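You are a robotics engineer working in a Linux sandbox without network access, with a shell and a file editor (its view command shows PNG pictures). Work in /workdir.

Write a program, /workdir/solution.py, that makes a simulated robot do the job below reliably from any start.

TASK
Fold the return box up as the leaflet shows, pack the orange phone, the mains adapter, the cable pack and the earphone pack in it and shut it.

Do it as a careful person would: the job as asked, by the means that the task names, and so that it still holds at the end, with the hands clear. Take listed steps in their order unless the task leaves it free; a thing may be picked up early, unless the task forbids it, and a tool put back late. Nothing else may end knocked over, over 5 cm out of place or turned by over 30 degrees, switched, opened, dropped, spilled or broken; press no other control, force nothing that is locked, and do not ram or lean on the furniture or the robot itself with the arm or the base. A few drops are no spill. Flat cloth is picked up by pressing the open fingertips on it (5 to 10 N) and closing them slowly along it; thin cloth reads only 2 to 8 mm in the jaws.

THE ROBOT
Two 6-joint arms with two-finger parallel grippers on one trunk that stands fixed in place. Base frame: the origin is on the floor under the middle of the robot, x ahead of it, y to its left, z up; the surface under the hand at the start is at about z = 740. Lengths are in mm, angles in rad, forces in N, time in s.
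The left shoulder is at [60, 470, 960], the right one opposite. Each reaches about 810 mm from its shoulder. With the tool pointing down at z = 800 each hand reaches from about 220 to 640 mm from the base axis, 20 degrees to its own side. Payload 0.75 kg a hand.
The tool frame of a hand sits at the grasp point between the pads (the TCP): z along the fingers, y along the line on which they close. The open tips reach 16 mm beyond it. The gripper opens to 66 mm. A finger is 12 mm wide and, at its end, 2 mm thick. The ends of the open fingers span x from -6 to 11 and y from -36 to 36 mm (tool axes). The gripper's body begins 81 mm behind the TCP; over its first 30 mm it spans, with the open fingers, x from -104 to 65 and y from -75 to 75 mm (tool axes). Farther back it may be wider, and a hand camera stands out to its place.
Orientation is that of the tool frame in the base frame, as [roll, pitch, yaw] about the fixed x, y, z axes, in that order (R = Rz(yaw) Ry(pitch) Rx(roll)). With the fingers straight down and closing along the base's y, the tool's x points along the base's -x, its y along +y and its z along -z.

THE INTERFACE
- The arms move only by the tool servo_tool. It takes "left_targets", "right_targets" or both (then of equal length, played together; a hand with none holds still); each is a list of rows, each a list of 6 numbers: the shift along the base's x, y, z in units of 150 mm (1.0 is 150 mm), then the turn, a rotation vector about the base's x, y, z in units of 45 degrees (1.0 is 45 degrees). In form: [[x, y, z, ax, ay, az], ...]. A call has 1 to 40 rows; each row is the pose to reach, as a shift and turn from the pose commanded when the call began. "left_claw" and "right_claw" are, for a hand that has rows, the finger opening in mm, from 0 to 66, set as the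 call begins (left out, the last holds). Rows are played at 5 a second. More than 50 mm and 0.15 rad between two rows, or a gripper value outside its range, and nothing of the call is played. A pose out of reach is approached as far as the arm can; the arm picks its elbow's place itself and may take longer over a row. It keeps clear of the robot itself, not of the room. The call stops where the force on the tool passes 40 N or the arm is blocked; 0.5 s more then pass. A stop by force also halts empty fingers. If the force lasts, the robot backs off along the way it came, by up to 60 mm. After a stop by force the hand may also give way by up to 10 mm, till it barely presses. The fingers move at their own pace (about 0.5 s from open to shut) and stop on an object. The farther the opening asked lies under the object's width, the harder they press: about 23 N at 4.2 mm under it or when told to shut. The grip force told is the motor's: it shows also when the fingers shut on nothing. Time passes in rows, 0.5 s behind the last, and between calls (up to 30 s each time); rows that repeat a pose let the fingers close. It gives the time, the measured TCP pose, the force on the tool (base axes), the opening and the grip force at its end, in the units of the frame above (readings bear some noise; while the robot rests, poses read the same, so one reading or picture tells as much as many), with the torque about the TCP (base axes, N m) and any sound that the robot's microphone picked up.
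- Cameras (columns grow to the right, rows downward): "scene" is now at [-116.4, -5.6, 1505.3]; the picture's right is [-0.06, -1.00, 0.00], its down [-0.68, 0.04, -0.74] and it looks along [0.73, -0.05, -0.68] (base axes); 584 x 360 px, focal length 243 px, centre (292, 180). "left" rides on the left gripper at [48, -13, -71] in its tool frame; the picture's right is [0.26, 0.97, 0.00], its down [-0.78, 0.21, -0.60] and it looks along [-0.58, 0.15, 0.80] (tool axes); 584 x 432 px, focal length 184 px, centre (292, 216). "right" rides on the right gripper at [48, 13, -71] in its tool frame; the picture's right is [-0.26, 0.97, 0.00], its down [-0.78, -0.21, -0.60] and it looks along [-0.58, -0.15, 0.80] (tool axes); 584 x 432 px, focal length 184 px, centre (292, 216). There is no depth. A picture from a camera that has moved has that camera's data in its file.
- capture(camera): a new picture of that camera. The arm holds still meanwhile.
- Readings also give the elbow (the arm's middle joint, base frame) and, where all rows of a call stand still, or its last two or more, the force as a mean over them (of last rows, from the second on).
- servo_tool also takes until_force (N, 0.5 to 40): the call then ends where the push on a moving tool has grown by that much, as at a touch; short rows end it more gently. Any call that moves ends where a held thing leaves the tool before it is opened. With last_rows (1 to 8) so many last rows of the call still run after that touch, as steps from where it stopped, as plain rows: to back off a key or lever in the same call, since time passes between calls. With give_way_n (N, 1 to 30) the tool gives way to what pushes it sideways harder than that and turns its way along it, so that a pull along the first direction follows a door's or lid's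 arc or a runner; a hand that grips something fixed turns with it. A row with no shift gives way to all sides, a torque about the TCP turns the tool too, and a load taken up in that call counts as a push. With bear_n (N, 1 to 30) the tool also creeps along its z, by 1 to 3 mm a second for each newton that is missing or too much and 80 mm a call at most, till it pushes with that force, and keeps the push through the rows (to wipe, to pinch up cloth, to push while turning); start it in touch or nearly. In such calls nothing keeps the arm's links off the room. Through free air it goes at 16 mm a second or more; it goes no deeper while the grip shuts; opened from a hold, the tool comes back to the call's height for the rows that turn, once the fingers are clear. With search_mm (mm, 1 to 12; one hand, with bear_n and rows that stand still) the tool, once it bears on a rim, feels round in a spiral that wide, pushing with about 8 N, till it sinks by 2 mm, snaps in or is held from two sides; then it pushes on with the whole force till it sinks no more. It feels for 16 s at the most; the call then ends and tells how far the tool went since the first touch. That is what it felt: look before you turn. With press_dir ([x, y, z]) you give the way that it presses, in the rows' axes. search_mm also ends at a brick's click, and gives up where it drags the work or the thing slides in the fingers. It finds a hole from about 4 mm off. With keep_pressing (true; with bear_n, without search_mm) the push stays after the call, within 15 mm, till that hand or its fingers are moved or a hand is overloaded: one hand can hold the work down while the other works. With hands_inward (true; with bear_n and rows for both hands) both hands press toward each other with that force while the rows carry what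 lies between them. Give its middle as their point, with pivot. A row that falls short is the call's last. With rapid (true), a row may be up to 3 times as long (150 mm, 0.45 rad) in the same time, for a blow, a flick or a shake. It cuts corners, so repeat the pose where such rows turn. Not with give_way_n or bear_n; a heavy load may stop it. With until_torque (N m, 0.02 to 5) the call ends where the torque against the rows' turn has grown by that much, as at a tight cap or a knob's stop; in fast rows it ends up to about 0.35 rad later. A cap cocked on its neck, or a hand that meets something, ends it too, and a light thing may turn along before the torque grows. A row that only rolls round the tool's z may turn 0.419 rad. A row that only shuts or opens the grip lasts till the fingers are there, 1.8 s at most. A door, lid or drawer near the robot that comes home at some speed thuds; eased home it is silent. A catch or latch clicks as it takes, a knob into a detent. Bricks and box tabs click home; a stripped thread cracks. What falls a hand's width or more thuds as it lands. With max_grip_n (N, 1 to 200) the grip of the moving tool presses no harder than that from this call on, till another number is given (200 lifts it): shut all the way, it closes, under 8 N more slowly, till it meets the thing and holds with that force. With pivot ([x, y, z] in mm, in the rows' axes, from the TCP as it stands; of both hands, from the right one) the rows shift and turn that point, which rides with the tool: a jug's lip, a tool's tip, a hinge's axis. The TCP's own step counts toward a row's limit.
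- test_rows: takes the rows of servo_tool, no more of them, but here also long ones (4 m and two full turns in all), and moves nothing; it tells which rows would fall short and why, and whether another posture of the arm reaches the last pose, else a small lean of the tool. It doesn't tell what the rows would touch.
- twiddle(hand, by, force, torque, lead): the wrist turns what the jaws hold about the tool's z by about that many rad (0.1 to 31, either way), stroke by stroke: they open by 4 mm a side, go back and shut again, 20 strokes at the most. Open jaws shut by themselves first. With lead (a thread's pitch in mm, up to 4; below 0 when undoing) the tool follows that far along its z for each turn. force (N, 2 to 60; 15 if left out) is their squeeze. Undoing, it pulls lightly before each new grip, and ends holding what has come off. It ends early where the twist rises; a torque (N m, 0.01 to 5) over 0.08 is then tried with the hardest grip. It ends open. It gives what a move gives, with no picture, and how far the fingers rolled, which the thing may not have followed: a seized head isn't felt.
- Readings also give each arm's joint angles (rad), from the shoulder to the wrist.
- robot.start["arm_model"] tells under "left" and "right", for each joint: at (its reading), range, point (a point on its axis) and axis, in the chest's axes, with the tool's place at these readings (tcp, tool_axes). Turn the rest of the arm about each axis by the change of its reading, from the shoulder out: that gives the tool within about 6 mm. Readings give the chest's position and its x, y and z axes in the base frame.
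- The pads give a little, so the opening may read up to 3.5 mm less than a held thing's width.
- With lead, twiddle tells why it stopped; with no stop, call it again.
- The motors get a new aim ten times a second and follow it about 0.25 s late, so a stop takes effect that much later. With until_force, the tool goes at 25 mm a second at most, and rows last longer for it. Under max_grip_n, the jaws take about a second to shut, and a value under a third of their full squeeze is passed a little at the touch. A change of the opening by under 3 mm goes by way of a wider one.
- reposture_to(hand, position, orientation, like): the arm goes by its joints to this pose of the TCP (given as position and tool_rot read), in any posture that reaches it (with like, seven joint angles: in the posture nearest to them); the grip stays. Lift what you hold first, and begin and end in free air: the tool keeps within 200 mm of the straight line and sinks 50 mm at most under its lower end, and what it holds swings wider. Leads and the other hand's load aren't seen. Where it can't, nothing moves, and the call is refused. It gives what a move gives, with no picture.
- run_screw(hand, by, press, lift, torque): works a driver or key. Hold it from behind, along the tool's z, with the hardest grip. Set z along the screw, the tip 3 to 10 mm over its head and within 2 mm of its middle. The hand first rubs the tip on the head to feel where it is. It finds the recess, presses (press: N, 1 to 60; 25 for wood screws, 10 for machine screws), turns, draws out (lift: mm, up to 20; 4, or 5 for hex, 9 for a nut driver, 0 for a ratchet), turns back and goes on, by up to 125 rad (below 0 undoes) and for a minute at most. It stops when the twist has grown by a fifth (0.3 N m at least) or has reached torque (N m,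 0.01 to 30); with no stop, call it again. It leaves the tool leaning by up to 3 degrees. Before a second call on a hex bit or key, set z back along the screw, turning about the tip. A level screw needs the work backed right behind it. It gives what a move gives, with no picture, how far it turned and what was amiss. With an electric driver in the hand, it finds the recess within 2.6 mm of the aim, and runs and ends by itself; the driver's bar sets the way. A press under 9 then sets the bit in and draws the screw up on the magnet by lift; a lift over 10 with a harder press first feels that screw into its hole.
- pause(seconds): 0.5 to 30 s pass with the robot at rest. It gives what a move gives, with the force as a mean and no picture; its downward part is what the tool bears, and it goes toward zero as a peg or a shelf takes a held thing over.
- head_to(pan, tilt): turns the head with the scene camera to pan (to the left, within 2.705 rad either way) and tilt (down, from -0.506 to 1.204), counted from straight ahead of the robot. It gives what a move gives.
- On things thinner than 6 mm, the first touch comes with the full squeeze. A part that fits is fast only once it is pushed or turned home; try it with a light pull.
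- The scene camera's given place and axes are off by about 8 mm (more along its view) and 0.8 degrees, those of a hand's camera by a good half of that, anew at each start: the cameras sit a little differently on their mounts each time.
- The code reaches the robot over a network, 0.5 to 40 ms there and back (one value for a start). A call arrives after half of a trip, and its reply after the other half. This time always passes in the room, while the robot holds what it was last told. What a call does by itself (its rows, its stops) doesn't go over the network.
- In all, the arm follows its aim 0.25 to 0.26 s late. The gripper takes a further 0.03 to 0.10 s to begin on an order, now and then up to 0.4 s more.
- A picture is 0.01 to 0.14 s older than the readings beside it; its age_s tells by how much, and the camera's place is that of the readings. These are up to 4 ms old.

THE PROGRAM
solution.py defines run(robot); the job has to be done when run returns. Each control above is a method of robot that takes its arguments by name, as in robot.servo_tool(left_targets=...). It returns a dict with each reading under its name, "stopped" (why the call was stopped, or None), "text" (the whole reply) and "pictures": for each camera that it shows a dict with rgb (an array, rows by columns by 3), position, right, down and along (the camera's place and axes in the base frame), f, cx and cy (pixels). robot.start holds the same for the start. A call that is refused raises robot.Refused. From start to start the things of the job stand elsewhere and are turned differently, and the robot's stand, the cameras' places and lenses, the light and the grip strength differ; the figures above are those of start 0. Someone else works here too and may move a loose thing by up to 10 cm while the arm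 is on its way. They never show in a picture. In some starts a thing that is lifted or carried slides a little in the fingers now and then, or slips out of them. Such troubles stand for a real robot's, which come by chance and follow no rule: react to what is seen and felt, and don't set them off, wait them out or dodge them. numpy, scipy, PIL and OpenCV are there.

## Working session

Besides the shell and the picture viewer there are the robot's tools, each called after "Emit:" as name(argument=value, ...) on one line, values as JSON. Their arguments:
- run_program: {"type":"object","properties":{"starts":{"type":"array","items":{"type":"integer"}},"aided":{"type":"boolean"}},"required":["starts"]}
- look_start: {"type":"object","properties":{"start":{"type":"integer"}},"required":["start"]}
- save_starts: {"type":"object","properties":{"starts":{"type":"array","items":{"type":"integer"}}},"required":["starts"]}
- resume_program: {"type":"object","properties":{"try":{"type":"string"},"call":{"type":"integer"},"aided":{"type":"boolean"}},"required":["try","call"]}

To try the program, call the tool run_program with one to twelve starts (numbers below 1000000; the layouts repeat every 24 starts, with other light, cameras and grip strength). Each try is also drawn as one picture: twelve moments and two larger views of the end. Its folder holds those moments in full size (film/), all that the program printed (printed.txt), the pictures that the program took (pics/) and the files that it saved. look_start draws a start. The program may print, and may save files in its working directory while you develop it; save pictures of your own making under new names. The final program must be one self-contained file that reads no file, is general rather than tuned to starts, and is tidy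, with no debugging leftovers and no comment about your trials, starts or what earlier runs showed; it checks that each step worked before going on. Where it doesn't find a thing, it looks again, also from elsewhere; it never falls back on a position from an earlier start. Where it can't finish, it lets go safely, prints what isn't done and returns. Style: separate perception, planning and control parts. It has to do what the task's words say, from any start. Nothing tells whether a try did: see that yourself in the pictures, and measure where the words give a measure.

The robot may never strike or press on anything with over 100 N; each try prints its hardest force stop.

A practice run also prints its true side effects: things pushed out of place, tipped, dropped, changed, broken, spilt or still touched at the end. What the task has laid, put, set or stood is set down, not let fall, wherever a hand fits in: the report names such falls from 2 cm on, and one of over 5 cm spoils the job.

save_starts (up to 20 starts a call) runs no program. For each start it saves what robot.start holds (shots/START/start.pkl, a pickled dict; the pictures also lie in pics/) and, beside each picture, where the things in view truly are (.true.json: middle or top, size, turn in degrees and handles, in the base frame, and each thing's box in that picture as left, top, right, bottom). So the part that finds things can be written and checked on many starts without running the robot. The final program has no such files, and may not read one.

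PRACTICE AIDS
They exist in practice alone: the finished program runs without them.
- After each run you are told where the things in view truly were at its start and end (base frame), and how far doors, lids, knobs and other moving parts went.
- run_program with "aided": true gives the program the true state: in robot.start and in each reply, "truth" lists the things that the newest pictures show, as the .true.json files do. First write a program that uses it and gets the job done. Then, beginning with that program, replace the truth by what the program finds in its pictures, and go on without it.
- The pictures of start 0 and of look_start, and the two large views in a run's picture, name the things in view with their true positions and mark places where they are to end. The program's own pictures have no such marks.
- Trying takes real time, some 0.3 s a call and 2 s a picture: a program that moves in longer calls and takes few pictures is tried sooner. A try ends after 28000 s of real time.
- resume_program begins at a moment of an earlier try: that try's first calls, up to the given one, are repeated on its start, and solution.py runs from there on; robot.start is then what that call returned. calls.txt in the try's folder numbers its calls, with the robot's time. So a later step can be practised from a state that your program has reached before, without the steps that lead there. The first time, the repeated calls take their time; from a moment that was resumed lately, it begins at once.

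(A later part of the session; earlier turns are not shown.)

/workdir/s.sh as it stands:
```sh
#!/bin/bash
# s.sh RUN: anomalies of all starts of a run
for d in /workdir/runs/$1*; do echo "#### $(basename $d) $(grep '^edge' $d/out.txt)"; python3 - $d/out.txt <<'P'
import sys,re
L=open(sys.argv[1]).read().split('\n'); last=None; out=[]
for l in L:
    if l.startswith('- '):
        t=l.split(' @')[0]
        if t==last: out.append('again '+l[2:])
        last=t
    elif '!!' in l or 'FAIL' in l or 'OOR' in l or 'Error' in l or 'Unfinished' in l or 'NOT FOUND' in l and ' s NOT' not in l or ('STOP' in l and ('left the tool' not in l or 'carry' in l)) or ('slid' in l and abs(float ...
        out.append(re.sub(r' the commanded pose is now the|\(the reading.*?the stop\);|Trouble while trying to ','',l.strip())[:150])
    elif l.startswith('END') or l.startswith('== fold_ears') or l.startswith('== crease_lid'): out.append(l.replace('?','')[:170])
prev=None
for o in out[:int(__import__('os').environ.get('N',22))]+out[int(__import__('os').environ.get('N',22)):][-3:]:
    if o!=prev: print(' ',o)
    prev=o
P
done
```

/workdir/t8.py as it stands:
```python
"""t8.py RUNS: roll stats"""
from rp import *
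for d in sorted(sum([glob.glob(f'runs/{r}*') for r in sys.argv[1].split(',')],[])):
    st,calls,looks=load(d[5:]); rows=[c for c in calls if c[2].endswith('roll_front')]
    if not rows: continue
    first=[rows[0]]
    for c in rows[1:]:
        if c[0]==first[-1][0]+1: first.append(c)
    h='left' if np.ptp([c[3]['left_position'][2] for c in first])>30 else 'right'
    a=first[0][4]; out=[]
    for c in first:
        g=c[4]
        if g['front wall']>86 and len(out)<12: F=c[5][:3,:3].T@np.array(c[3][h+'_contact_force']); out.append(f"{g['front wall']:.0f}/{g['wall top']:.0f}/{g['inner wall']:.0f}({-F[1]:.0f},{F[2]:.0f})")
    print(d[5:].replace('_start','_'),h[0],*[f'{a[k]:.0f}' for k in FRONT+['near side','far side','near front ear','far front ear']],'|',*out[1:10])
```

```bash
cd /workdir; N=12 ./s.sh 084 | grep -v "== fold_ears\|== crease_lid\|again make room\|again lay the\|OOR.*seat_tabs"; python t8.py 084
```

```text
#### 084_start129 edge 256 home 392.0 lid 410.0
  again pack the cable pack @684
  !! pack the cable pack: the cable pack lies too far out
  again pack the cable pack @696
  again pack the cable pack @711
  END [371 -7 359.2] FW90 WT81 IW98 BW88 lid92 flap88 NS89 NFE90 NBE90 nw101 FS90 FFE90 FBE91 fw101
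  END ora[-29. -17.  10.] mai[ 61. -22.  12.] cab[-38.  44.  12.] ear[43. 37. 10.]
#### 084_start131 edge 241 home 408.0 lid 398.0
  again lock the front wall @365
  !! lock the front wall: the inner wall does not come in
  again lock the front wall @422
  !! lock the front wall: the inner wall does not come in
  again lock the front wall @476
  !! lock the front wall: the inner wall does not come in
  raise Unfinished(f"could not {task}")
  job.Unfinished: could not lock the front wall
  END [413 26 187.7] FW53 WT26 IW73 BW7 lid-1 NS86 NFE86 NBE88 FS86 FFE85 FBE89
  END ora[-202. -255.    6.] mai[  32. -298.   10.] cab[-187.  389.    8.] ear[124. 388.   8.]
#### 084_start132 edge 254 home 390.0 lid 408.0
  !56 OOR ached as far as the arm can: row 10 (row 10: the arm would meet the robot's body; short by 4.0 mm and 0.0 rad) lift_edge>prise
  !146 OOR roached as far as the arm can: row 1 (row 1: the arm would meet the robot's body; short by 6.0 mm and 0.0 rad) lift_edge>prise
  !! fold up the near side: the near side does not lift
  again fold up the near side @196
  !210 OOR ached as far as the arm can: row 10 (row 10: the arm would meet the robot's body; short by 6.0 mm and 0.0 rad) lift_edge>prise
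  !211 OOR ached as far as the arm can: row 1 (row 1: the arm would meet the robot's body; short by 5.0 mm and 0.017 rad) lift_edge>prise
  !! fold up the near side: the near side does not lift
  again fold up the near side @350
  !364 OOR roached as far as the arm can: row 9 (row 9: the arm would meet the robot's body; short by 7.0 mm and 0.0 rad) lift_edge>prise
  !365 OOR ached as far as the arm can: row 1 (row 1: the arm would meet the robot's body; short by 7.0 mm and 0.017 rad) lift_edge>prise
  !388 OOR roached as far as the arm can: row 1 (row 1: the arm would meet the robot's body; short by 4.0 mm and 0.0 rad) lift_edge>prise
  !412 OOR roached as far as the arm can: row 1 (row 1: the arm would meet the robot's body; short by 7.0 mm and 0.0 rad) lift_edge>prise
  job.Unfinished: could not fold up the near side
  END [365 1 179.6] 
  END ora[-172. -376.    6.] mai[  54. -346.   10.] cab[ 15. 369.   8.] ear[-240.  342.    8.]
#### 084_start133 edge 245 home 412.0 lid 400.0
  !387 STOP stopped in row 1 (left hand): the force on the tool passed its limit at 40 N (the readings fold_front>seat_tabs
  !! lock the front wall: stopped in row 1 (left hand): the force on the tool passed its limit at 40 N  measured one
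  again pack the cable pack @682
  again pack the mains adapter @731
  END [380 3 180.6] FW90 WT83 IW96 BW88 lid94 flap86 NS90 NFE90 NBE90 nw100 FS90 FFE90 FBE90 fw100
  END ora[ 32. -15.  10.] mai[-54. -21.  12.] cab[39. 46. 12.] ear[-47.  38.  10.]
#### 084_start134 edge 302 home 398.0 lid 398.0
  again pack the cable pack @619
  END [413 -1 181.2] FW89 WT84 IW95 BW88 lid94 flap86 NS90 NFE90 NBE89 nw100 FS90 FFE90 FBE89 fw100
  END ora[ 26. -16.  10.] mai[-58. -19.  12.] cab[40. 43. 12.] ear[-39.  39.  10.]
#### 084_start137 edge 248 home 414.0 lid 402.0
  16r 80/0.49 FAIL e-0,6,-0.5
  again lock the front wall @360
  !! lock the front wall: the inner wall does not come in
  !410 STOP stopped in row 6 (left hand): the force on the tool passed its limit at 40 N (the readings
  !! While drawing back: stopped in row 6 (left hand): the force on the tool passed its limit at 40 N  measured one
  again lock the front wall @418
  !! lock the front wall: the inner wall does not come in
  again lock the front wall @475
  !494 STOP stopped in row 1 (left hand): the force on the tool passed its limit at 40 N (the readings fold_front>roll_front
  !! lock the front wall: stopped in row 1 (left hand): the force on the tool passed its limit at 40 N  measured one
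  raise Unfinished(f"could not {task}")
  job.Unfinished: could not lock the front wall
  END [417 -9 180.0] FW41 WT26 IW67 NS85 NFE84 NBE88 FS83 FFE87 FBE91
  END ora[ -42. -395.    6.] mai[ -86. -293.   10.] cab[-249.  349.    8.] ear[ 91. 394.   8.]
#### 084_start138 edge 246 home 414.0 lid 400.0
  again pack the earphone pack @570
  again pack the mains adapter @637
  END [379 -1 180.0] FW90 WT81 IW98 BW88 lid93 flap87 NS89 NFE90 NBE89 nw100 FS89 FFE90 FBE89 fw100
  END ora[ 29. -21.  10.] mai[-57. -22.  12.] cab[41. 41. 12.] ear[-34.  37.  10.]
#### 084_start139 edge 224 home 392.0 lid 392.0
  !375 STOP stopped in row 2 (left hand): the force on the tool passed its limit at 40 N (the readings fold_front>seat_tabs
  !! lock the front wall: stopped in row 2 (left hand): the force on the tool passed its limit at 40 N  measured one
  again pack the mains adapter @675
  END [369 7 181.9] FW90 WT82 IW97 BW87 lid92 flap88 NS89 NFE90 NBE89 nw100 FS89 FFE90 FBE89 fw99
  END ora[ 28. -16.  10.] mai[-56. -18.  12.] cab[37. 45. 12.] ear[-45.  39.  10.]
#### 084_start140 edge 219 home 398.0 lid 398.0
  END [375 0 180.3] FW90 WT81 IW98 BW88 lid92 flap87 NS89 NFE90 NBE89 nw100 FS89 FFE90 FBE89 fw99
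  END ora[ 30. -16.  10.] mai[-61. -20.  12.] cab[41. 44. 12.] ear[-43.  39.  10.]
#### 084_start142 edge 248 home 414.0 lid 402.0
  again pack the earphone pack @601
  again pack the earphone pack @616
  again pack the earphone pack @631
  again pack the earphone pack @646
  again pack the earphone pack @661
  raise Unfinished(f"could not {task}")
  job.Unfinished: could not pack the earphone pack
  END [376 2 255.3] FW90 WT81 IW98 BW41 lid6 flap66 NS89 NFE90 NBE88 nw100 FS89 FFE90 FBE91 fw100
  END ora[-376.   82.    6.] mai[-278. -140.   10.] cab[367. 126.   8.] ear[351.  31.   8.]
#### 084_start143 edge 248 home 416.0 lid 402.0
  again lock the front wall @352
  !373 STOP stopped in row 1 (left hand): the force on the tool passed its limit at 40 N (the readings fold_front>seat_tabs
  !! lock the front wall: stopped in row 1 (left hand): the force on the tool passed its limit at 40 N  measured one
  END [378 4 182.6] FW90 WT81 IW98 BW88 lid93 flap86 NS90 NFE90 NBE89 nw100 FS90 FFE90 FBE89 fw100
  END ora[ 29. -17.  10.] mai[-53. -19.  12.] cab[41. 46. 12.] ear[-36.  35.  10.]
#### 084_start147 edge 221 home 398.0 lid 398.0
  END [369 -5 180.3] FW90 WT80 IW99 BW87 lid91 flap88 NS89 NFE90 NBE89 nw100 FS89 FFE90 FBE89 fw100
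  END ora[ 29. -17.  10.] mai[-57. -19.  12.] cab[41. 46. 12.] ear[-36.  39.  10.]
084_129 r 48 28 5 84 85 84 87 | 88/39/6(8,7) 88/43/7(8,8) 89/48/9(8,7) 91/50/9(9,7) 91/57/10(13,6) 92/56/10(12,5) 92/56/11(13,4) 92/61/12(12,8) 92/62/18(13,7)
084_131 l 49 12 23 85 83 86 85 | 88/15/24(8,4) 90/17/27(9,6) 91/19/30(9,6) 91/23/35(8,10) 91/27/38(11,9) 93/31/39(14,6) 93/30/39(12,6) 93/31/41(12,5) 93/34/44(8,8)
084_133 l 48 29 4 84 84 86 87 | 88/40/5(8,7) 91/42/5(9,6) 91/47/6(6,8) 91/52/7(11,6) 92/56/8(12,6) 92/55/9(14,4) 92/57/10(14,4) 92/63/11(6,6) 92/63/15(11,8)
084_134 l 49 23 9 84 85 84 88 | 90/30/10(8,5) 91/32/10(9,6) 91/36/11(11,6) 92/40/12(14,3) 92/42/15(13,5) 92/46/17(12,4) 92/51/18(6,5) 92/56/19(7,7) 91/59/24(8,8)
084_137 l 49 16 19 85 84 86 87 | 90/23/24(8,6) 91/28/28(9,8) 91/29/29(3,9) 91/32/32(9,9) 92/38/33(12,8) 92/42/34(13,8) 92/41/35(12,6) 92/45/37(12,7) 92/52/38(10,6)
084_138 l 46 31 4 85 84 85 87 | 88/45/6(8,7) 90/47/7(6,7) 91/51/8(10,7) 92/58/9(14,7) 92/57/10(14,6) 92/58/10(12,5) 92/62/11(12,6) 91/65/16(12,8) 91/66/21(13,9)
084_139 l 48 31 3 86 84 87 87 | 88/38/3(8,5) 89/41/4(9,6) 89/46/5(8,8) 91/49/6(8,7) 91/56/8(11,6) 91/58/8(14,6) 92/59/8(14,6) 91/59/9(12,5) 91/65/11(10,8)
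084_140 l 48 30 4 84 84 86 86 | 88/48/7(7,8) 90/48/7(9,6) 91/54/8(11,7) 92/56/9(13,4) 92/56/10(13,3) 92/61/11(10,6) 92/62/18(14,8) 92/61/22(13,10) 91/64/26(11,11)
084_142 l 46 32 4 85 84 86 86 | 87/40/5(10,5) 90/44/6(9,6) 91/48/7(8,8) 91/55/8(12,7) 91/60/10(14,5) 91/60/10(14,5) 91/60/11(12,3) 91/63/14(13,8) 91/64/19(13,9)
084_143 l 48 29 7 85 85 86 88 | 88/37/8(11,4) 88/41/9(9,7) 88/46/11(9,8) 91/49/11(11,6) 91/56/12(15,6) 92/54/13(14,6) 91/55/14(13,4) 91/60/15(13,6) 91/63/20(13,7)
084_147 l 48 29 3 85 84 85 86 | 88/38/4(9,5) 88/41/5(8,6) 89/45/6(9,7) 90/48/7(8,8) 91/54/8(10,7) 92/58/8(15,6) 92/58/9(14,6) 92/59/10(12,5) 92/63/11(8,6)
```

```bash
cd /workdir && ls && wc -l src/*.py && cat src/folder.py
```

```text
a.txt
b.txt
boxposes.pkl
cal.pkl
cal1.py
cal2.py
dev_solution.py
dry.py
ed.py
ident.py
ident2.py
ident3.py
ident4.py
items.pkl
last.sh
lg.py
lt.py
o.sh
old_solution.py
pics
pv.py
ra.py
rp.py
runs
s.sh
shots
show.py
solution.py
src
src_old
src_old2
start0
t1.py
t10.py
t2.py
t3.py
t4.py
t5.py
t6.py
t7.py
t8.py
t9.py
tcal.py
tcv.py
tf.py
tflex.py
ti0.py
ti1.py
ti2.py
ti3.py
ti4.py
ti5.py
ti6.py
ti7.py
tq.py
tr.py
ts.py
tv.py
v
   101 src/blank.py
    23 src/clash.py
   229 src/ctl.py
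    32 src/dev.py
    42 src/devjob.py
    79 src/devrun.py
    27 src/exp1.py
    98 src/eyes.py
   337 src/folder.py
   148 src/hands.py
   162 src/job.py
   164 src/kin.py
   156 src/layout.py
    53 src/model0.py
    33 src/opt.py
   104 src/packer.py
   232 src/plan.py
    22 src/plot.py
    24 src/rec.py
   471 src/see.py
   183 src/things.py
  2720 total
from hands import *


class Folder:
    """Folds the blank and shuts the box. The front hand is the one on the side of the front wall."""

    def __init__(self, hands):
        self.hands, self.arms, self.box = hands, hands.arms, hands.box
        self.front, self.back = HANDS[::int(self.box.mirror)]
        self.tops = {}

    def angles(self, names):
        return [self.box.angles[name] for name in names]

    def top_for(self, name, usual, want, most):
        """How far to bend a crease: the usual angle first, and then as much more as it fell short."""
        if name in self.tops and self.box.angles[name] > want / 2:
            usual = max(usual, min(self.tops[name] + (want - self.box.angles[name]) / CREASE_KEEPS, most))
        self.tops[name] = usual
        return usual

    def drag_blank(self, goal):
        """Both hands press on the flat blank and slide it."""
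        hands = self.hands
        holds = {self.front: hold_stance(0, -108, (0, -25), 8), self.back: hold_stance(0, 160, (0, 20), 8)}
        hands.travel({h: s.but(25 * UP) for h, s in holds.items()})
        hands.look(self.front)
        hands.land(holds)
        hands.play({h: [s.but(push=s.push / 2), s] for h, s in holds.items()})
        paths = {h: [hands.pose(h, s, place) for place in slide_path(self.box.place, goal, 6.0)] for h, s in holds.items()}
        push = {h: holds[h].push + 7 * unit(path[-1][:3, 3] - self.arms[h].goal[:3, 3]) * [1, 1, 0] for h, path in paths.items()}
        self.box.moved_to(goal, 10.0)
        self.arms.follow(paths, push=push)
        for hand in HANDS:
            self.arms[hand].settle()

    def prise(self, hand, edge, top, grip):
        """One finger comes down beside an edge; as the fingers close, its pad takes hold and lifts the edge."""
        hands, arm, flat = self.hands, self.arms[hand], np.zeros(len(top))
        hands.land({hand: edge.stance(flat, gap=5.0)}, depth=14.0)
        hands.nudge(hand, [-edge.outward * min(k, 8) for k in range(2, 18, 2)], 0, max_grip_n=grip)
        shift = (hands.tip(hand) - edge.corner(flat)) * [1, 1, 0]
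        rows = [s.but(shift) for s in edge.prise(flat, top, grip, arm.opening)]
        for name, angle in zip(edge.names, top):
            self.box.expect(name, 0.3 * angle, 20.0 if angle == max(top) else 5.0)
        hands.stance[hand] = rows[0]
        hands.work(hand, rows)
        hands.nudge(hand, np.zeros((10, 3)))
        hands.set_fingers(hand, WIDE, 2, max_grip_n=200)
        hands.go({hand: edge.stance(np.array(top) * 0.6, gap=14.0).but(15 * UP)}, 10.0)

    def see_edge(self, hand, edge):
        """Look at an edge's panels, from ever farther off till their angles are clear."""
        beside = edge.stance(np.zeros(len(edge.names)), gap=14.0).but(20 * UP)
        for distance in (45.0, 90.0, 140.0):
            self.hands.travel({hand: beside.back(distance)}, 50.0)
            self.hands.look(hand)
            if self.box.knows(edge.names):
                return
        raise Trouble(f"the {edge.names[-1]} is not seen clearly")

    def lift_edge(self, hand, edge, top, height, grip):
        """Prise at an edge till it stands this high off the table."""
        for count in range(7):
            if count:
                self.prise(hand, edge, top, grip)
            self.see_edge(hand, edge)
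            if edge.corner(self.angles(edge.names))[2] > height:
                return
        raise Trouble(f"the {edge.names[-1]} does not lift")

    def fold_edge(self, hand, edge, top, ramp=RAMP):
        """Lift a panel by its free edge, and bend it far enough over for the crease to take a set."""
        hands, (name,) = self.hands, edge.names
        self.lift_edge(hand, edge, [34.0], 6.0, 10.0)
        rest = self.box.angles[name]
        rows = edge.sweep([[rest], [top]], ramp)
        hands.travel({hand: edge.stance([rest], 10.0, 8.0)}, 20.0 if rest < 25 else 60.0, 6.0)
        self.box.expect(name, rest_after(top - 10), 20.0)
        for ear in carried_by(name)[1:]:
            self.box.expect(ear, -14.0, 8.0)
        hands.play({hand: [rows[0].but(edge.outward * 3, push=-2 * UP)] + rows}, rest=3)
        self.arms.wait(4)
        back = int(0.5 * len(rows) * top / (top - rest)) + 2
        hands.play({hand: [s.but(push=(0, 0, 0), opening=rows[-1].opening) for s in rows[::-1][1:back]]}, touch=[hand])
        hands.rise([hand], 85.0)
        hands.look(hand)

    def fold_side(self, side):
        name = f"{side} side"
        if side == "near":
            self.hands.hold(self.back, hold_stance(-45, 32, (0, 42)))
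            self.fold_edge(self.front, Edge([name], 8 * EY, (0, -25)), self.top_for(name, 151, 86, 170))
        else:
            self.hands.hold(self.front, hold_stance(40, 15, (0, -35)))
            self.fold_edge(self.back, Edge([name], 45 * EY, (0, 36)), self.top_for(name, 165, 88, 180))

    def swing_ear(self, hand, name, top):
        def swing():
            return ear_swing(name, self.box.angles[PANELS[name].parent] + 2, self.box.angles[name], top)

        hands = self.hands
        hands.approach(hand, swing()[0], 55.0)
        rows = swing()
        hands.go({hand: rows[0]}, 12.0)
        self.box.expect(name, rest_after(top - 5), 20.0)
        self.box.expect(PANELS[name].parent, self.box.angles[PANELS[name].parent] - 3, 4.0)
        hands.work(hand, rows, 3)
        self.arms.wait(4)
        hands.play({hand: rows[-2:-11:-1]}, touch=[hand])
        hands.rise([hand], 85.0)
        hands.look(hand)

    def fold_front_ears(self, names):
        self.hands.hold(self.back, hold_stance(0, 105, (0, 25)), 16.0)
        for name in names:
            self.swing_ear(self.front, name, self.top_for(name, 146, 85, 165))
        for side in SIDES:
            self.square_side(side)

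    def square_side(self, side):
        """Working the ears has pulled the side outward; leaning out, it would hold them too high."""
        hands, hand, rows = self.hands, self.front, side_push(side)
        hands.travel({hand: rows[0]})
        hands.work(hand, rows[1:] + rows[-1:] * 4, 9)
        hands.play({hand: rows[::-1]})
        self.box.expect(f"{side} side", 85.0, 4.0)
        hands.rise([hand], 85.0)
        hands.look(hand)

    def fold_back_ears(self, names):
        """They must stand square, or the back wall jams on their tips."""
        if self.box.angles["front wall"] > 60:
            self.grip_wall()
        else:
            self.hands.hold(self.front, hold_stance(0, -108, (0, -25)), 16.0)
        for name in names:
            self.swing_ear(self.back, name, self.top_for(name, 164, 93, 172))
        if not self.hands.holder:
            self.let_wall_go()

    def raise_front(self):
        hands, hand, edge = self.hands, self.front, Edge(FRONT, 0 * EY, (8, 0))
        self.lift_edge(hand, edge, [0.0, 25.0, 22.0], 3.0, 9.0)
        rows = plough(edge, 110.0, 78.0, 108.0)
        hands.travel({hand: rows[0].but(22 * UP)}, 25.0)
        hands.land({hand: rows[0]})
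        for name, angle, spread in zip(FRONT, [50.0] + self.angles(FRONT[1:]), (20.0, 5.0, 4.0)):
            self.box.expect(name, angle, spread)
        hands.work(hand, rows)
        self.arms.wait(3)
        hands.play({hand: [s.but(push=(0, 0, 0)) for s in rows[:-12:-1]]}, touch=[hand])
        hands.go({hand: hands.stance[hand].but(-25 * EY + 20 * UP)})

    def roll_front(self):
        """Roll the inner wall over and draw it in against the ears."""
        hands, hand, rest = self.hands, self.front, self.angles(FRONT)
        rows = roll_over(rest) if sum(rest[1:]) < 75 else roll_again(rest[0])
        hands.travel({hand: rows[0].but(-9 * EY + 5 * UP)}, 110.0)
        for name, angle, spread in zip(FRONT, (55, 42, 50), (20, 5.9, 28)):
            self.box.expect(name, angle, spread)
        hands.guide(hand, rows, 9.0, 5.0)
        hands.guide(hand, reach_behind(rows[-1].tip[2]))
        hands.work(hand, pinch_wall(), 1)

    def seat_tabs(self, grip):
        """The pinching fingers slide down and drag the tabs into their slots; shut, they then press on the wall's ridge."""
        hands, hand = self.hands, self.front
        hands.set_fingers(hand, 0.0, max_grip_n=11)
        if self.arms[hand].opening > 14:
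            raise Trouble("the inner wall does not come in")
        hands.set_fingers(hand, 0.0, max_grip_n=grip)
        x, y, top = hands.tip(hand)
        hands.play({hand: [Stance((x, y + 4, max(top - 2 * k, 4)), (0, 3), EX, push=-min(k / 3, 2.8) * grip * UP) for k in range(1, 12)]})
        hands.set_fingers(hand, 24.0, max_grip_n=200)
        self.arms[hand].settle()
        hands.play({hand: [Stance((x, y + 4, z), (0, 0), EX, opening=24.0) for z in (8, 18, 32, 48, 65)]})
        presses = [(62, 0), (59, 0), (56, 0)] + [(52, force) for force in (4, 8, 12, 16, 20, 24, 24, 12)] + [(55, 0), (65, 0)]
        for along, inward in ((0, 7), (0, 4), (54, 7), (-54, 7)):
            if self.clicks() == 1 or not (self.clicks() or along):
                hands.go({hand: Stance((along, y + inward, 65), (0, 0), EX)}, rest=2)
                hands.play({hand: [Stance((along, y + inward, z), (0, 0), EX, push=-force * UP) for z, force in presses]})

    def clicks(self):
        return self.arms.heard.count("click")

    def fold_front(self):
        hands = self.hands
        hands.hold(self.back, hold_stance(0, 42, (0, 44)).but(opening=30.0), 21.0)
        for side in SIDES:
            if self.box.angles[f"{side} side"] < 80 and self.box.angles["front wall"] < 80:
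                self.square_side(side)
        if self.box.angles["front wall"] < 40:
            self.raise_front()
        hands.travel({self.front: Stance((0, -150, 110), (8, -10), EX, opening=WIDE)})
        hands.look(self.front)
        if self.box.angles["front wall"] < 35 or not self.box.knows(FRONT[:1]):
            raise Trouble("the front wall is not seen to rise")
        if self.box.angles["front wall"] < 80:
            self.roll_front()
            self.seat_tabs(5.0)
        else:
            hands.travel({self.front: pinch_wall()[-1].but((0, -10, 8), opening=34.0)}, 110.0)
            self.seat_tabs(6.5)
        if self.clicks():
            for name, angle in LOCKED.items():
                self.box.expect(name, angle, 8.0 if name == "front wall" else 2.0)

    def grip_wall(self):
        hands, hand = self.hands, self.front
        hands.approach(hand, wall_grip(), 50.0)
        hands.go({hand: wall_grip()}, 10.0)
        hands.play({hand: [wall_grip(0.0)]}, rest=3, touch=[hand])
        if not 3 < self.arms[hand].opening < 14:
            raise Trouble("the front wall is not in the grip")

    def let_wall_go(self):
        self.hands.set_fingers(self.front, wall_grip().opening)

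    def slide_box(self, goal):
        self.grip_wall()
        path = [self.hands.pose(self.front, wall_grip(0.0), place) for place in slide_path(self.box.place, goal, 10.0)]
        self.box.moved_to(goal, 9.0)
        self.arms.follow({self.front: path}, touch=[self.front])
        self.let_wall_go()

    def crease_wing(self, side):
        name = f"{side} wing"
        if side == "near":
            self.hands.hold(self.back, hold_stance(-60, 220, (0, 42)))
            self.fold_edge(self.front, Edge([name], 0 * EY, (0, -30)), self.top_for(name, 175, 96, 182))
        else:
            self.hands.hold(self.front, hold_stance(0, 172, (0, -43)))
            self.fold_edge(self.back, Edge([name], 28 * EY, (0, 40)), self.top_for(name, 167, 96, 182))

    def crease_flap(self):
        """The flap stays short of square: pressing on the front wall, it will keep the lid shut."""
        self.hands.hold(self.front, hold_stance(0, 172, (0, -43)))
        self.fold_edge(self.back, Edge(["flap"], 0 * EY, (10, 0), 24.0), self.top_for("flap", 122, 68, 135), 30.0)

    def lift_by_flap(self):
        hands, hand = self.hands, self.back
        back, flap = self.angles(["back wall", "flap"])
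        hands.approach(hand, on_flap(back, flap, 30.0), 45.0)
        back, flap = self.angles(["back wall", "flap"])
        hands.go({hand: on_flap(back, flap, 30.0)}, 10.0)
        rows = [on_flap(b, f, 0.0, pull) for b, f, pull in blend([(back, flap, 0), (back + 4, flap - 2, 5), (50, flap - 9, 5)], 7.0)]
        hands.play({hand: rows[:1] * 3}, touch=[hand])
        self.box.expect("back wall", 14.0, 9.0)
        self.box.expect("lid", 1.0, 3.0)
        hands.work(hand, rows, 3)
        self.arms.wait(3)
        hands.play({hand: rows[-2:4:-1] + [on_flap(20, flap, 36.0)] * 3}, touch=[hand])
        hands.go({hand: on_flap(20, flap, 36.0).but((0, -20, 45))})
        hands.look(hand)

    def raise_back(self):
        hands, hand = self.hands, self.back
        self.grip_wall()
        if self.box.angles["back wall"] < 9:
            self.lift_by_flap()
        if self.box.angles["back wall"] < 7:
            raise Trouble("the lid does not lift")
        rows = push_lid([(6, 0), (20, 20), (92, 20)])
        hands.travel({hand: rows[0].but(60 * EY)}, 150.0 + 2 * max(0.0, self.box.angles["back wall"] - 20))
        self.box.expect("back wall", 44.0, 14.0)
        self.box.expect("lid", 7.0, 5.0)
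        hands.work(hand, rows, 2)
        self.arms.wait(4)
        hands.play({hand: rows[:4:-1]}, touch=[hand])
        hands.go({hand: rows[5].but(60 * EY)})
        self.let_wall_go()

    def bring_lid(self):
        """The back hand pushes the lid over, while the front one keeps the box from sliding."""
        hands, front, back = self.hands, self.front, self.back
        hands.approach(front, backstop(-1).but(-15 * EY), 60.0, 120.0)
        wall, lid = self.angles(["back wall", "lid"])
        rows = tip_lid(wall, lid)
        hands.go({front: backstop(-1).but(-8 * EY)}, 12.0)
        hands.go({front: backstop(-1)}, 5.0)
        hands.travel({back: rows[0].but(60 * EY)}, 240.0)
        hands.work(back, rows, 3)
        self.box.expect("back wall", 89.0, 2.0)
        self.box.expect("lid", 62.0, 8.0)

    def tuck_flap(self):
        """The front hand takes over the lid, bends the flap in and lowers it behind the front wall."""
        hands, front, back = self.hands, self.front, self.back
        hands.go({front: backstop(-1).but((0, -60, 10))})
        hands.travel({front: astride_corner(62, self.box.angles["flap"], 5.0).but((0, -35, 25))}, 135.0)
        hands.look(front)
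        lid, flap = self.angles(["lid", "flap"])
        over = astride_corner(lid - 1, flap, 5.0)
        hands.rise([front], over.tip[2] + 22)
        hands.go({front: over.but(22 * UP)}, 15.0)
        hands.go({front: over}, 8.0, touch=[front])
        hands.go({back: hands.stance[back].but((0, 70, 10))})
        hands.travel({back: backstop(1).but(12 * EY)}, 70.0)
        hands.go({back: backstop(1).but(-1 * EY)}, 5.0, touch=[back])
        self.box.expect("lid", lid - 3, 4.0)
        self.box.expect("flap", flap + 2, 4.0)
        hands.look(front, 4.0)
        for lid, bend in ((64, flap + 5), (64, 90), (64, 104), (64, 117), (68, 117), (72, 117), (76, 116), (79, 114)):
            hands.play({front: [astride_corner(lid, bend, push=3.0)]}, touch=[front])
        hands.play({front: lower_lid()}, touch=[front])
        self.arms.wait(6)

    def press_lid(self):
        hands, hand = self.hands, self.front
        press = Stance((0, -45, 51), (0, -25), EY, opening=WIDE, lowest=True)
        hands.travel({self.back: backstop(1).but(4 * EY)}, 120.0)
        hands.travel({hand: press.but(60 * UP)}, 120.0)
        hands.go({hand: press}, 6.0, touch=[hand])
        hands.play({hand: [press.but(push=-8 * UP)]}, rest=2)
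        self.arms.wait(4)

    def lid_slope(self):
        return sum(self.angles(["back wall", "lid"]))

    def shut(self):
        """A lid that stays nearly down has its flap in, and only needs pressing."""
        try:
            if self.lid_slope() < 160:
                self.bring_lid()
                self.tuck_flap()
            else:
                self.press_lid()
            self.hands.go({self.back: backstop(1).but(25 * EY)})
            self.hands.rise(HANDS, 150.0)
        finally:
            self.box.expect("back wall", 75.0, 14.0)
            self.box.expect("lid", 70.0, 22.0)
            self.box.expect("flap", 80.0, 5.5)

    def inspect_lid(self):
        self.hands.approach(self.front, backstop(-1).but(-25 * EY), 60.0, 120.0)
```

```bash
cd /workdir && cat src/job.py && cat src/layout.py
```

```text
from eyes import *
from folder import *
from packer import *


class Unfinished(Exception):
    """The job cannot go on."""


class Job:
    """The steps in the leaflet's order. Each is checked in the pictures and tried again if it did not take."""

    def __init__(self, robot):
        self.arms = Arms(robot)
        self.eyes = Eyes(robot, self.arms)
        self.hands = Hands(self.arms, self.eyes)
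        self.packer = Packer(self.hands)
        self.box, self.folder, self.layout = self.eyes.box, None, None
        self.packed = []

    def review(self):
        """With the hands out of the way, look the box over."""
        self.hands.park()
        if not self.eyes.find_box(5.0):
            raise Unfinished("the box is not in sight")

    def step(self, task, done, work, tries=4, needed=True):
        """Work till done(n) holds; it may ask for less after n tries."""
        for count in range(tries + 1):
            if done(count):
                return
            if count < tries:
                try:
                    work()
                    self.review()
                except Trouble as trouble:
                    print(f"Trouble while trying to {task}: {trouble}")
                    self.box.mistrust()
                    self.hands.withdraw()
                    self.review()
        if needed:
            raise Unfinished(f"could not {task}")

    def lies_at(self, place, count):
        miss = difference(place, self.box.place)
        return np.linalg.norm(miss[:2]) < 7 + 3 * count and np.degrees(abs(miss[5])) < 3 + 1.5 * count

    def short(self, names, angle):
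        return [name for name in names if self.box.angles[name] < angle or not self.box.knows([name])]

    def stands(self, names, angle, slack=3.0):
        return lambda count: not self.short(names, angle - slack * count)

    def find_loose_items(self):
        self.eyes.read_table()
        missing = self.eyes.find_items([name for name in ITEMS if name not in self.packed])
        if missing:
            print("Not in sight:", ", ".join(missing))

    def get_ready(self):
        """Find the blank, and let each hand's camera learn its arm's errors from it."""
        self.hands.park()
        if not self.eyes.find_blank():
            raise Unfinished("the blank is not in sight")
        for hand in HANDS:
            for pose in survey_poses(hand, apply(self.box.place, [0, 61, 0])):
                self.arms.go({hand: pose}, rest=2)
                self.eyes.look(hand, 0.0)
            self.arms.go({hand: PARKING[hand]})
        self.review()
        self.find_loose_items()
        self.folder = Folder(self.hands)
        self.layout = Layout(self.eyes.table, self.box, self.eyes.items)

    def make_room(self):
        def in_the_way():
            area = self.layout.work_area()
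            return [name for name, pose in self.eyes.items.items() if (footprint(item_corners(name, pose)) & area).any()]

        def is_clear(count):
            if count:
                self.find_loose_items()
            return not in_the_way()

        self.step("make room for the blank", is_clear,
                  lambda: self.packer.set_aside(in_the_way()[0], self.layout.work_area()), 7, needed=False)

    def place_blank(self):
        self.step("lay the blank straight", lambda count: self.lies_at(self.layout.home, count),
                  lambda: self.folder.drag_blank(self.layout.home), needed=False)

    def keep_blank(self):
        if not self.lies_at(self.layout.home, 4):
            self.place_blank()

    def place_box(self, place):
        self.step("slide the box", lambda count: self.lies_at(place, count), lambda: self.folder.slide_box(place), 3, needed=False)

    def fold_sides(self):
        for side in SIDES:
            self.keep_blank()
            self.step(f"fold up the {side} side", self.stands([f"{side} side"], 83), lambda: self.folder.fold_side(side), 5)

    def fold_ears(self):
        front, back = ([f"{side} {end} ear" for side in SIDES] for end in ("front", "back"))
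        self.keep_blank()
        self.step("fold in the back ears", self.stands(back, 84), lambda: self.folder.fold_back_ears(self.short(back, 84)))
        self.step("fold in the front ears", self.stands(front, 72), lambda: self.folder.fold_front_ears(self.short(front, 72)))

    def fold_front(self):
        self.keep_blank()
        self.step("lock the front wall", lambda count: self.folder.clicks() and not self.short(["front wall"], 80),
                  self.folder.fold_front, 4)
        for name, angle in LOCKED.items():
            self.box.expect(name, angle, FIRM / 2)

    def crease_lid(self):
        self.place_box(self.layout.lid)
        for side in SIDES:
            self.step(f"crease the {side} wing", self.stands([f"{side} wing"], 91, 1.5), lambda: self.folder.crease_wing(side), 5)
        self.step("crease the flap", self.stands(["flap"], 58), self.folder.crease_flap, 5)

    def raise_back(self):
        ears = [f"{side} back ear" for side in SIDES]
        self.place_box(self.layout.closing)
        self.step("square the back ears", self.stands(ears, 89, 2.0), lambda: self.folder.fold_back_ears(self.short(ears, 89)), 2, False)
        self.step("raise the back wall", self.stands(["back wall"], 34, 2.0), self.folder.raise_back)

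    def pack_item(self, name):
        def is_in(count):
            self.find_loose_items()
            return name in self.eyes.items and lies_inside(name, self.eyes.items[name], self.box.place, count / 2)

        def work():
            if name not in self.eyes.items:
                raise Trouble(f"the {name} is not in sight")
            pose = self.eyes.items[name]
            hand = nearer_hand(pose)
            if packing_grip(name, pose, hand, self.arms[hand].chain):
                self.packer.pack(name, hand)
            else:
                self.packer.set_aside(name, box_footprint([self.box.place], self.box.angles, 50.0))

        self.step(f"pack the {name}", is_in, work, 6)
        self.packed.append(name)

    def pack(self):
        self.place_box(self.layout.packing)
        for name in SLOTS:
            self.pack_item(name)
        self.eyes.items.clear()
        self.place_box(self.layout.closing)

    def shut(self):
        def work():
            self.folder.shut()
            self.review()
            self.folder.inspect_lid()

        self.step("shut the box", lambda count: self.box.knows(["back wall", "lid"]) and self.folder.lid_slope() > 175, work)

    STAGES = ("get_ready", "make_room", "place_blank", "fold_sides", "fold_ears", "fold_front", "crease_lid", "raise_back", "pack", "shut")
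from plan import *
from things import *

PARKING = {hand: frame(np.diag([-1.0, 1, -1]), [334, side * 430, 986]) for hand, side in zip(HANDS, (1, -1))}
LID_SHIFT = 130.0
PACKING_TURN = 75.0
GRIP_HEIGHT, GRIP_LEAN = 5.0, 12.0
FOLDED = {**{name: 90.0 for name in CREASES}, "back wall": 0.0, "lid": 0.0, "flap": 0.0}

# For each item: its middle in the box (x toward the hand that packs it) and the grip's place along it.
SLOTS = {"earphone pack": ((-41.0, 32.0), 19.0), "cable pack": ((37.0, 32.0), -22.0),
         "orange phone": ((-27.0, -23.0), 12.0), "mains adapter": ((57.0, -23.0), -4.0)}


def survey_poses(hand, centre):
    """Poses from which a hand's camera sees the flat blank from many sides."""
    side = frame(np.diag([-1.0, 1 if hand == "left" else -1, 1]),
                 [np.clip(centre[0], 370, 420), np.clip(centre[1], -40, 40), TABLE_Z])
    views = (((0, 120, 110), (0, 10), EY), ((110, 60, 90), (7, 25), EY), ((-100, 70, 100), (-7, 36), EY),
             ((70, 60, 100), (5, 30), EX), ((90, 110, 100), (25, 0), EX - 0.5 * EY))
    return [Stance(*view).pose(side, hand)[0] for view in views]


class Layout:
    """Where on the table the box lies for each part of the work."""

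    def __init__(self, table, box, items):
        self.box, self.edge = box, table.edge
        known = np.any([box_footprint([box.place], {}, 16.0)]
                       + [footprint(item_corners(name, pose), 22.0) for name, pose in items.items()], 0)
        self.room = clearance(table.bare | known | (GROUND[..., 0] < 520))
        self.home = self.best(0.0, ["near side", "far side", "far wing"])
        self.lid = self.best(LID_SHIFT, ["near wing", "far wing"])
        self.closing = self.spot(max(375.0, self.edge + 112), 0.0)
        self.packing = self.spot(max(375.0, self.edge + 100), 0.0, PACKING_TURN)

    def spot(self, x, y, turn=0.0):
        """A place for the box: y counts toward its front, and turn (degrees) swings the lid away from the robot."""
        sign = self.box.mirror
        return self.box.place_at([x, sign * y, sign * np.radians(turn - 90)])

    def best(self, y, names):
        """The near edge must lie well on the table or well over its rim, and the far ones clear of things."""
        def cost(x):
            corners = [box_corners(self.spot(x, y), {}, name) for name in names]
            inside = corners[0][:, 0].min() - self.edge
            cramped = max(0.0, 22 - at_cells(self.room, np.vstack(corners[1:])).min())
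            return abs(x - 398) + 2 * cramped + 100 * (-12 < inside < 17) + 10 * max(0.0, 242 - corners[0][:, 0].min())
        return self.spot(min(np.arange(370.0, 440.0, 2.0), key=cost), y)

    def work_area(self):
        """The ground that the blank and the fingers will sweep."""
        way = box_footprint(slide_path(self.box.place, self.home, 25.0), {}, 8.0)
        return way | box_footprint([self.home], {}, 26.0) | box_footprint([self.lid], FOLDED, 36.0)


def slide_path(start, goal, step):
    move = difference(goal, start)
    count = int((np.linalg.norm(move[:3]) + 200 * abs(move[5])) / step) + 1
    return [displaced(start, move * (k + 1) / count) for k in range(count)]


def nearer_hand(pose):
    return min(HANDS, key=lambda hand: np.linalg.norm(SHOULDERS[hand] - pose[:3, 3]))


def toward_shoulder(pose, hand):
    """The same item's frame, with its x on the shoulder's side."""
    return pose if pose[:2, 0] @ (SHOULDERS[hand] - pose[:3, 3])[:2] > 0 else pose @ upright(0, 0, np.pi, 0)


def reachable(chain, pose, spare=12.0):
    return all(chain.spare_reach(p) > spare and chain.wrist_bend(p) > 0.25 for p in (pose, raised(pose, 50)))


class Grip:
    """A way to take an item: the tool's pose, and the item's pose once the fingers have squared it."""

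    def __init__(self, name, pose, hand, along, lean=(GRIP_LEAN, 0.0), twist=0.0, endwise=False):
        self.name, self.hand = name, hand
        self.width = ITEMS[name][0 if endwise else 1]
        quarter = upright(0, 0, np.pi / 2 * endwise, 0)
        held = toward_shoulder(pose @ quarter, hand) @ turn_about((along, 0, 0), UP * np.radians(twist))
        height = GRIP_HEIGHT + self.width / 2 * np.sin(np.radians(abs(lean[1]))) * 0.7
        self.tool = Stance((along, 0, height), lean, EX, fixed=True).pose(held, hand)[0]
        self.item = held @ inverse(quarter)
        self.in_hand = inverse(self.tool) @ self.item

    def tool_for(self, pose):
        return pose @ inverse(self.in_hand)

    def fingertips(self, tool, opening):
        return apply(tool, block((-6, 14), (-opening / 2 - 6, opening / 2 + 6), TIP_Z))


def packing_grip(name, pose, hand, chain):
    """The grip with which the item can go into its slot; None if it lies too far out for that."""
    grip = Grip(name, pose, hand, SLOTS[name][1])
    return grip if reachable(chain, grip.tool) else None


def any_grip(name, pose, hand, chain):
    """The most upright grip that the arm reaches."""
    length = ITEMS[name][0]
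    ways = [(lean + 1.5 * abs(twist) + 3 * abs(tilt) + along + 12 * endwise, along, (lean, tilt), twist, endwise)
            for lean in (8, 20, 32, 44) for tilt in (0, -9, 9) for twist in (0, -14, 14, -26, 26)
            for endwise in ((False, True) if length < 56 else (False,))
            for along in (0.0, ITEMS[name][endwise] / 2 - 12)]
    for spare in (12.0, 3.0):
        for _, *way in sorted(ways):
            grip = Grip(name, pose, hand, *way)
            if reachable(chain, grip.tool, spare):
                return grip
    return None


def free_spot(grip, free, bare, chain):
    """The nearest pose for a held item that lies on free ground and from which it can be packed later."""
    room, finger_room = clearance(free), clearance(bare)
    length, width, _ = ITEMS[grip.name]
    outline = block(np.linspace(-length / 2, length / 2, 5), (-width / 2, width / 2), 0)
    cells = GROUND[room > width / 2][::2]
    spots = [(np.linalg.norm(cell - grip.item[:2, 3]) + 25 * abs(turn), *cell, turn)
             for cell in cells for turn in np.radians(np.arange(-90, 91, 22.5))]
    for margin in (14.0, 5.0):
        for _, x, y, turn in sorted(spots)[:12000]:
            pose = upright(x, y, heading(grip.item[:3, 0]) + turn, TABLE_Z)
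            if at_cells(room, apply(pose, outline)).min() < margin:
                continue
            tool, outward = grip.tool_for(pose), (pose[:3, 3] - SHOULDERS[grip.hand]) * [1, 1, 0]
            later = Grip(grip.name, pose, grip.hand, SLOTS[grip.name][1])
            if (at_cells(finger_room, grip.fingertips(tool, grip.width + 8)).min() > 0 and tool[:3, 0] @ unit(outward) < 0.5
                    and reachable(chain, tool) and reachable(chain, later.tool, 25.0)):
                return pose
    return None


def slot_pose(name, place, hand):
    """The item's pose in the box, with its x on the shoulder's side."""
    (x, y), _ = SLOTS[name]
    sign = np.sign(place[:2, 0] @ (SHOULDERS[hand] - place[:3, 3])[:2])
    middle = apply(place, [sign * x, y, HALF_CARD])
    return upright(*middle[:2], heading(sign * place[:3, 0]), middle[2])


def lies_inside(name, pose, place, slack=0.0):
    """Whether the item lies on the base and leaves room for the wings and the flap."""
    x, y, _ = apply(inverse(place), item_corners(name, pose)).T
    return np.abs(x).max() < 93 + slack and -60 - slack < y.min() and y.max() < 80


def gate_pose(name, place, hand):
    """Where an item waits beside the box before it goes over the side wall."""
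    slot = slot_pose(name, place, hand)
    sign = np.sign(slot[:3, 0] @ place[:3, 0])
    return frame(slot[:3, :3], apply(place, [sign * (125 + ITEMS[name][0] / 2), -10, -HALF_CARD]))
```

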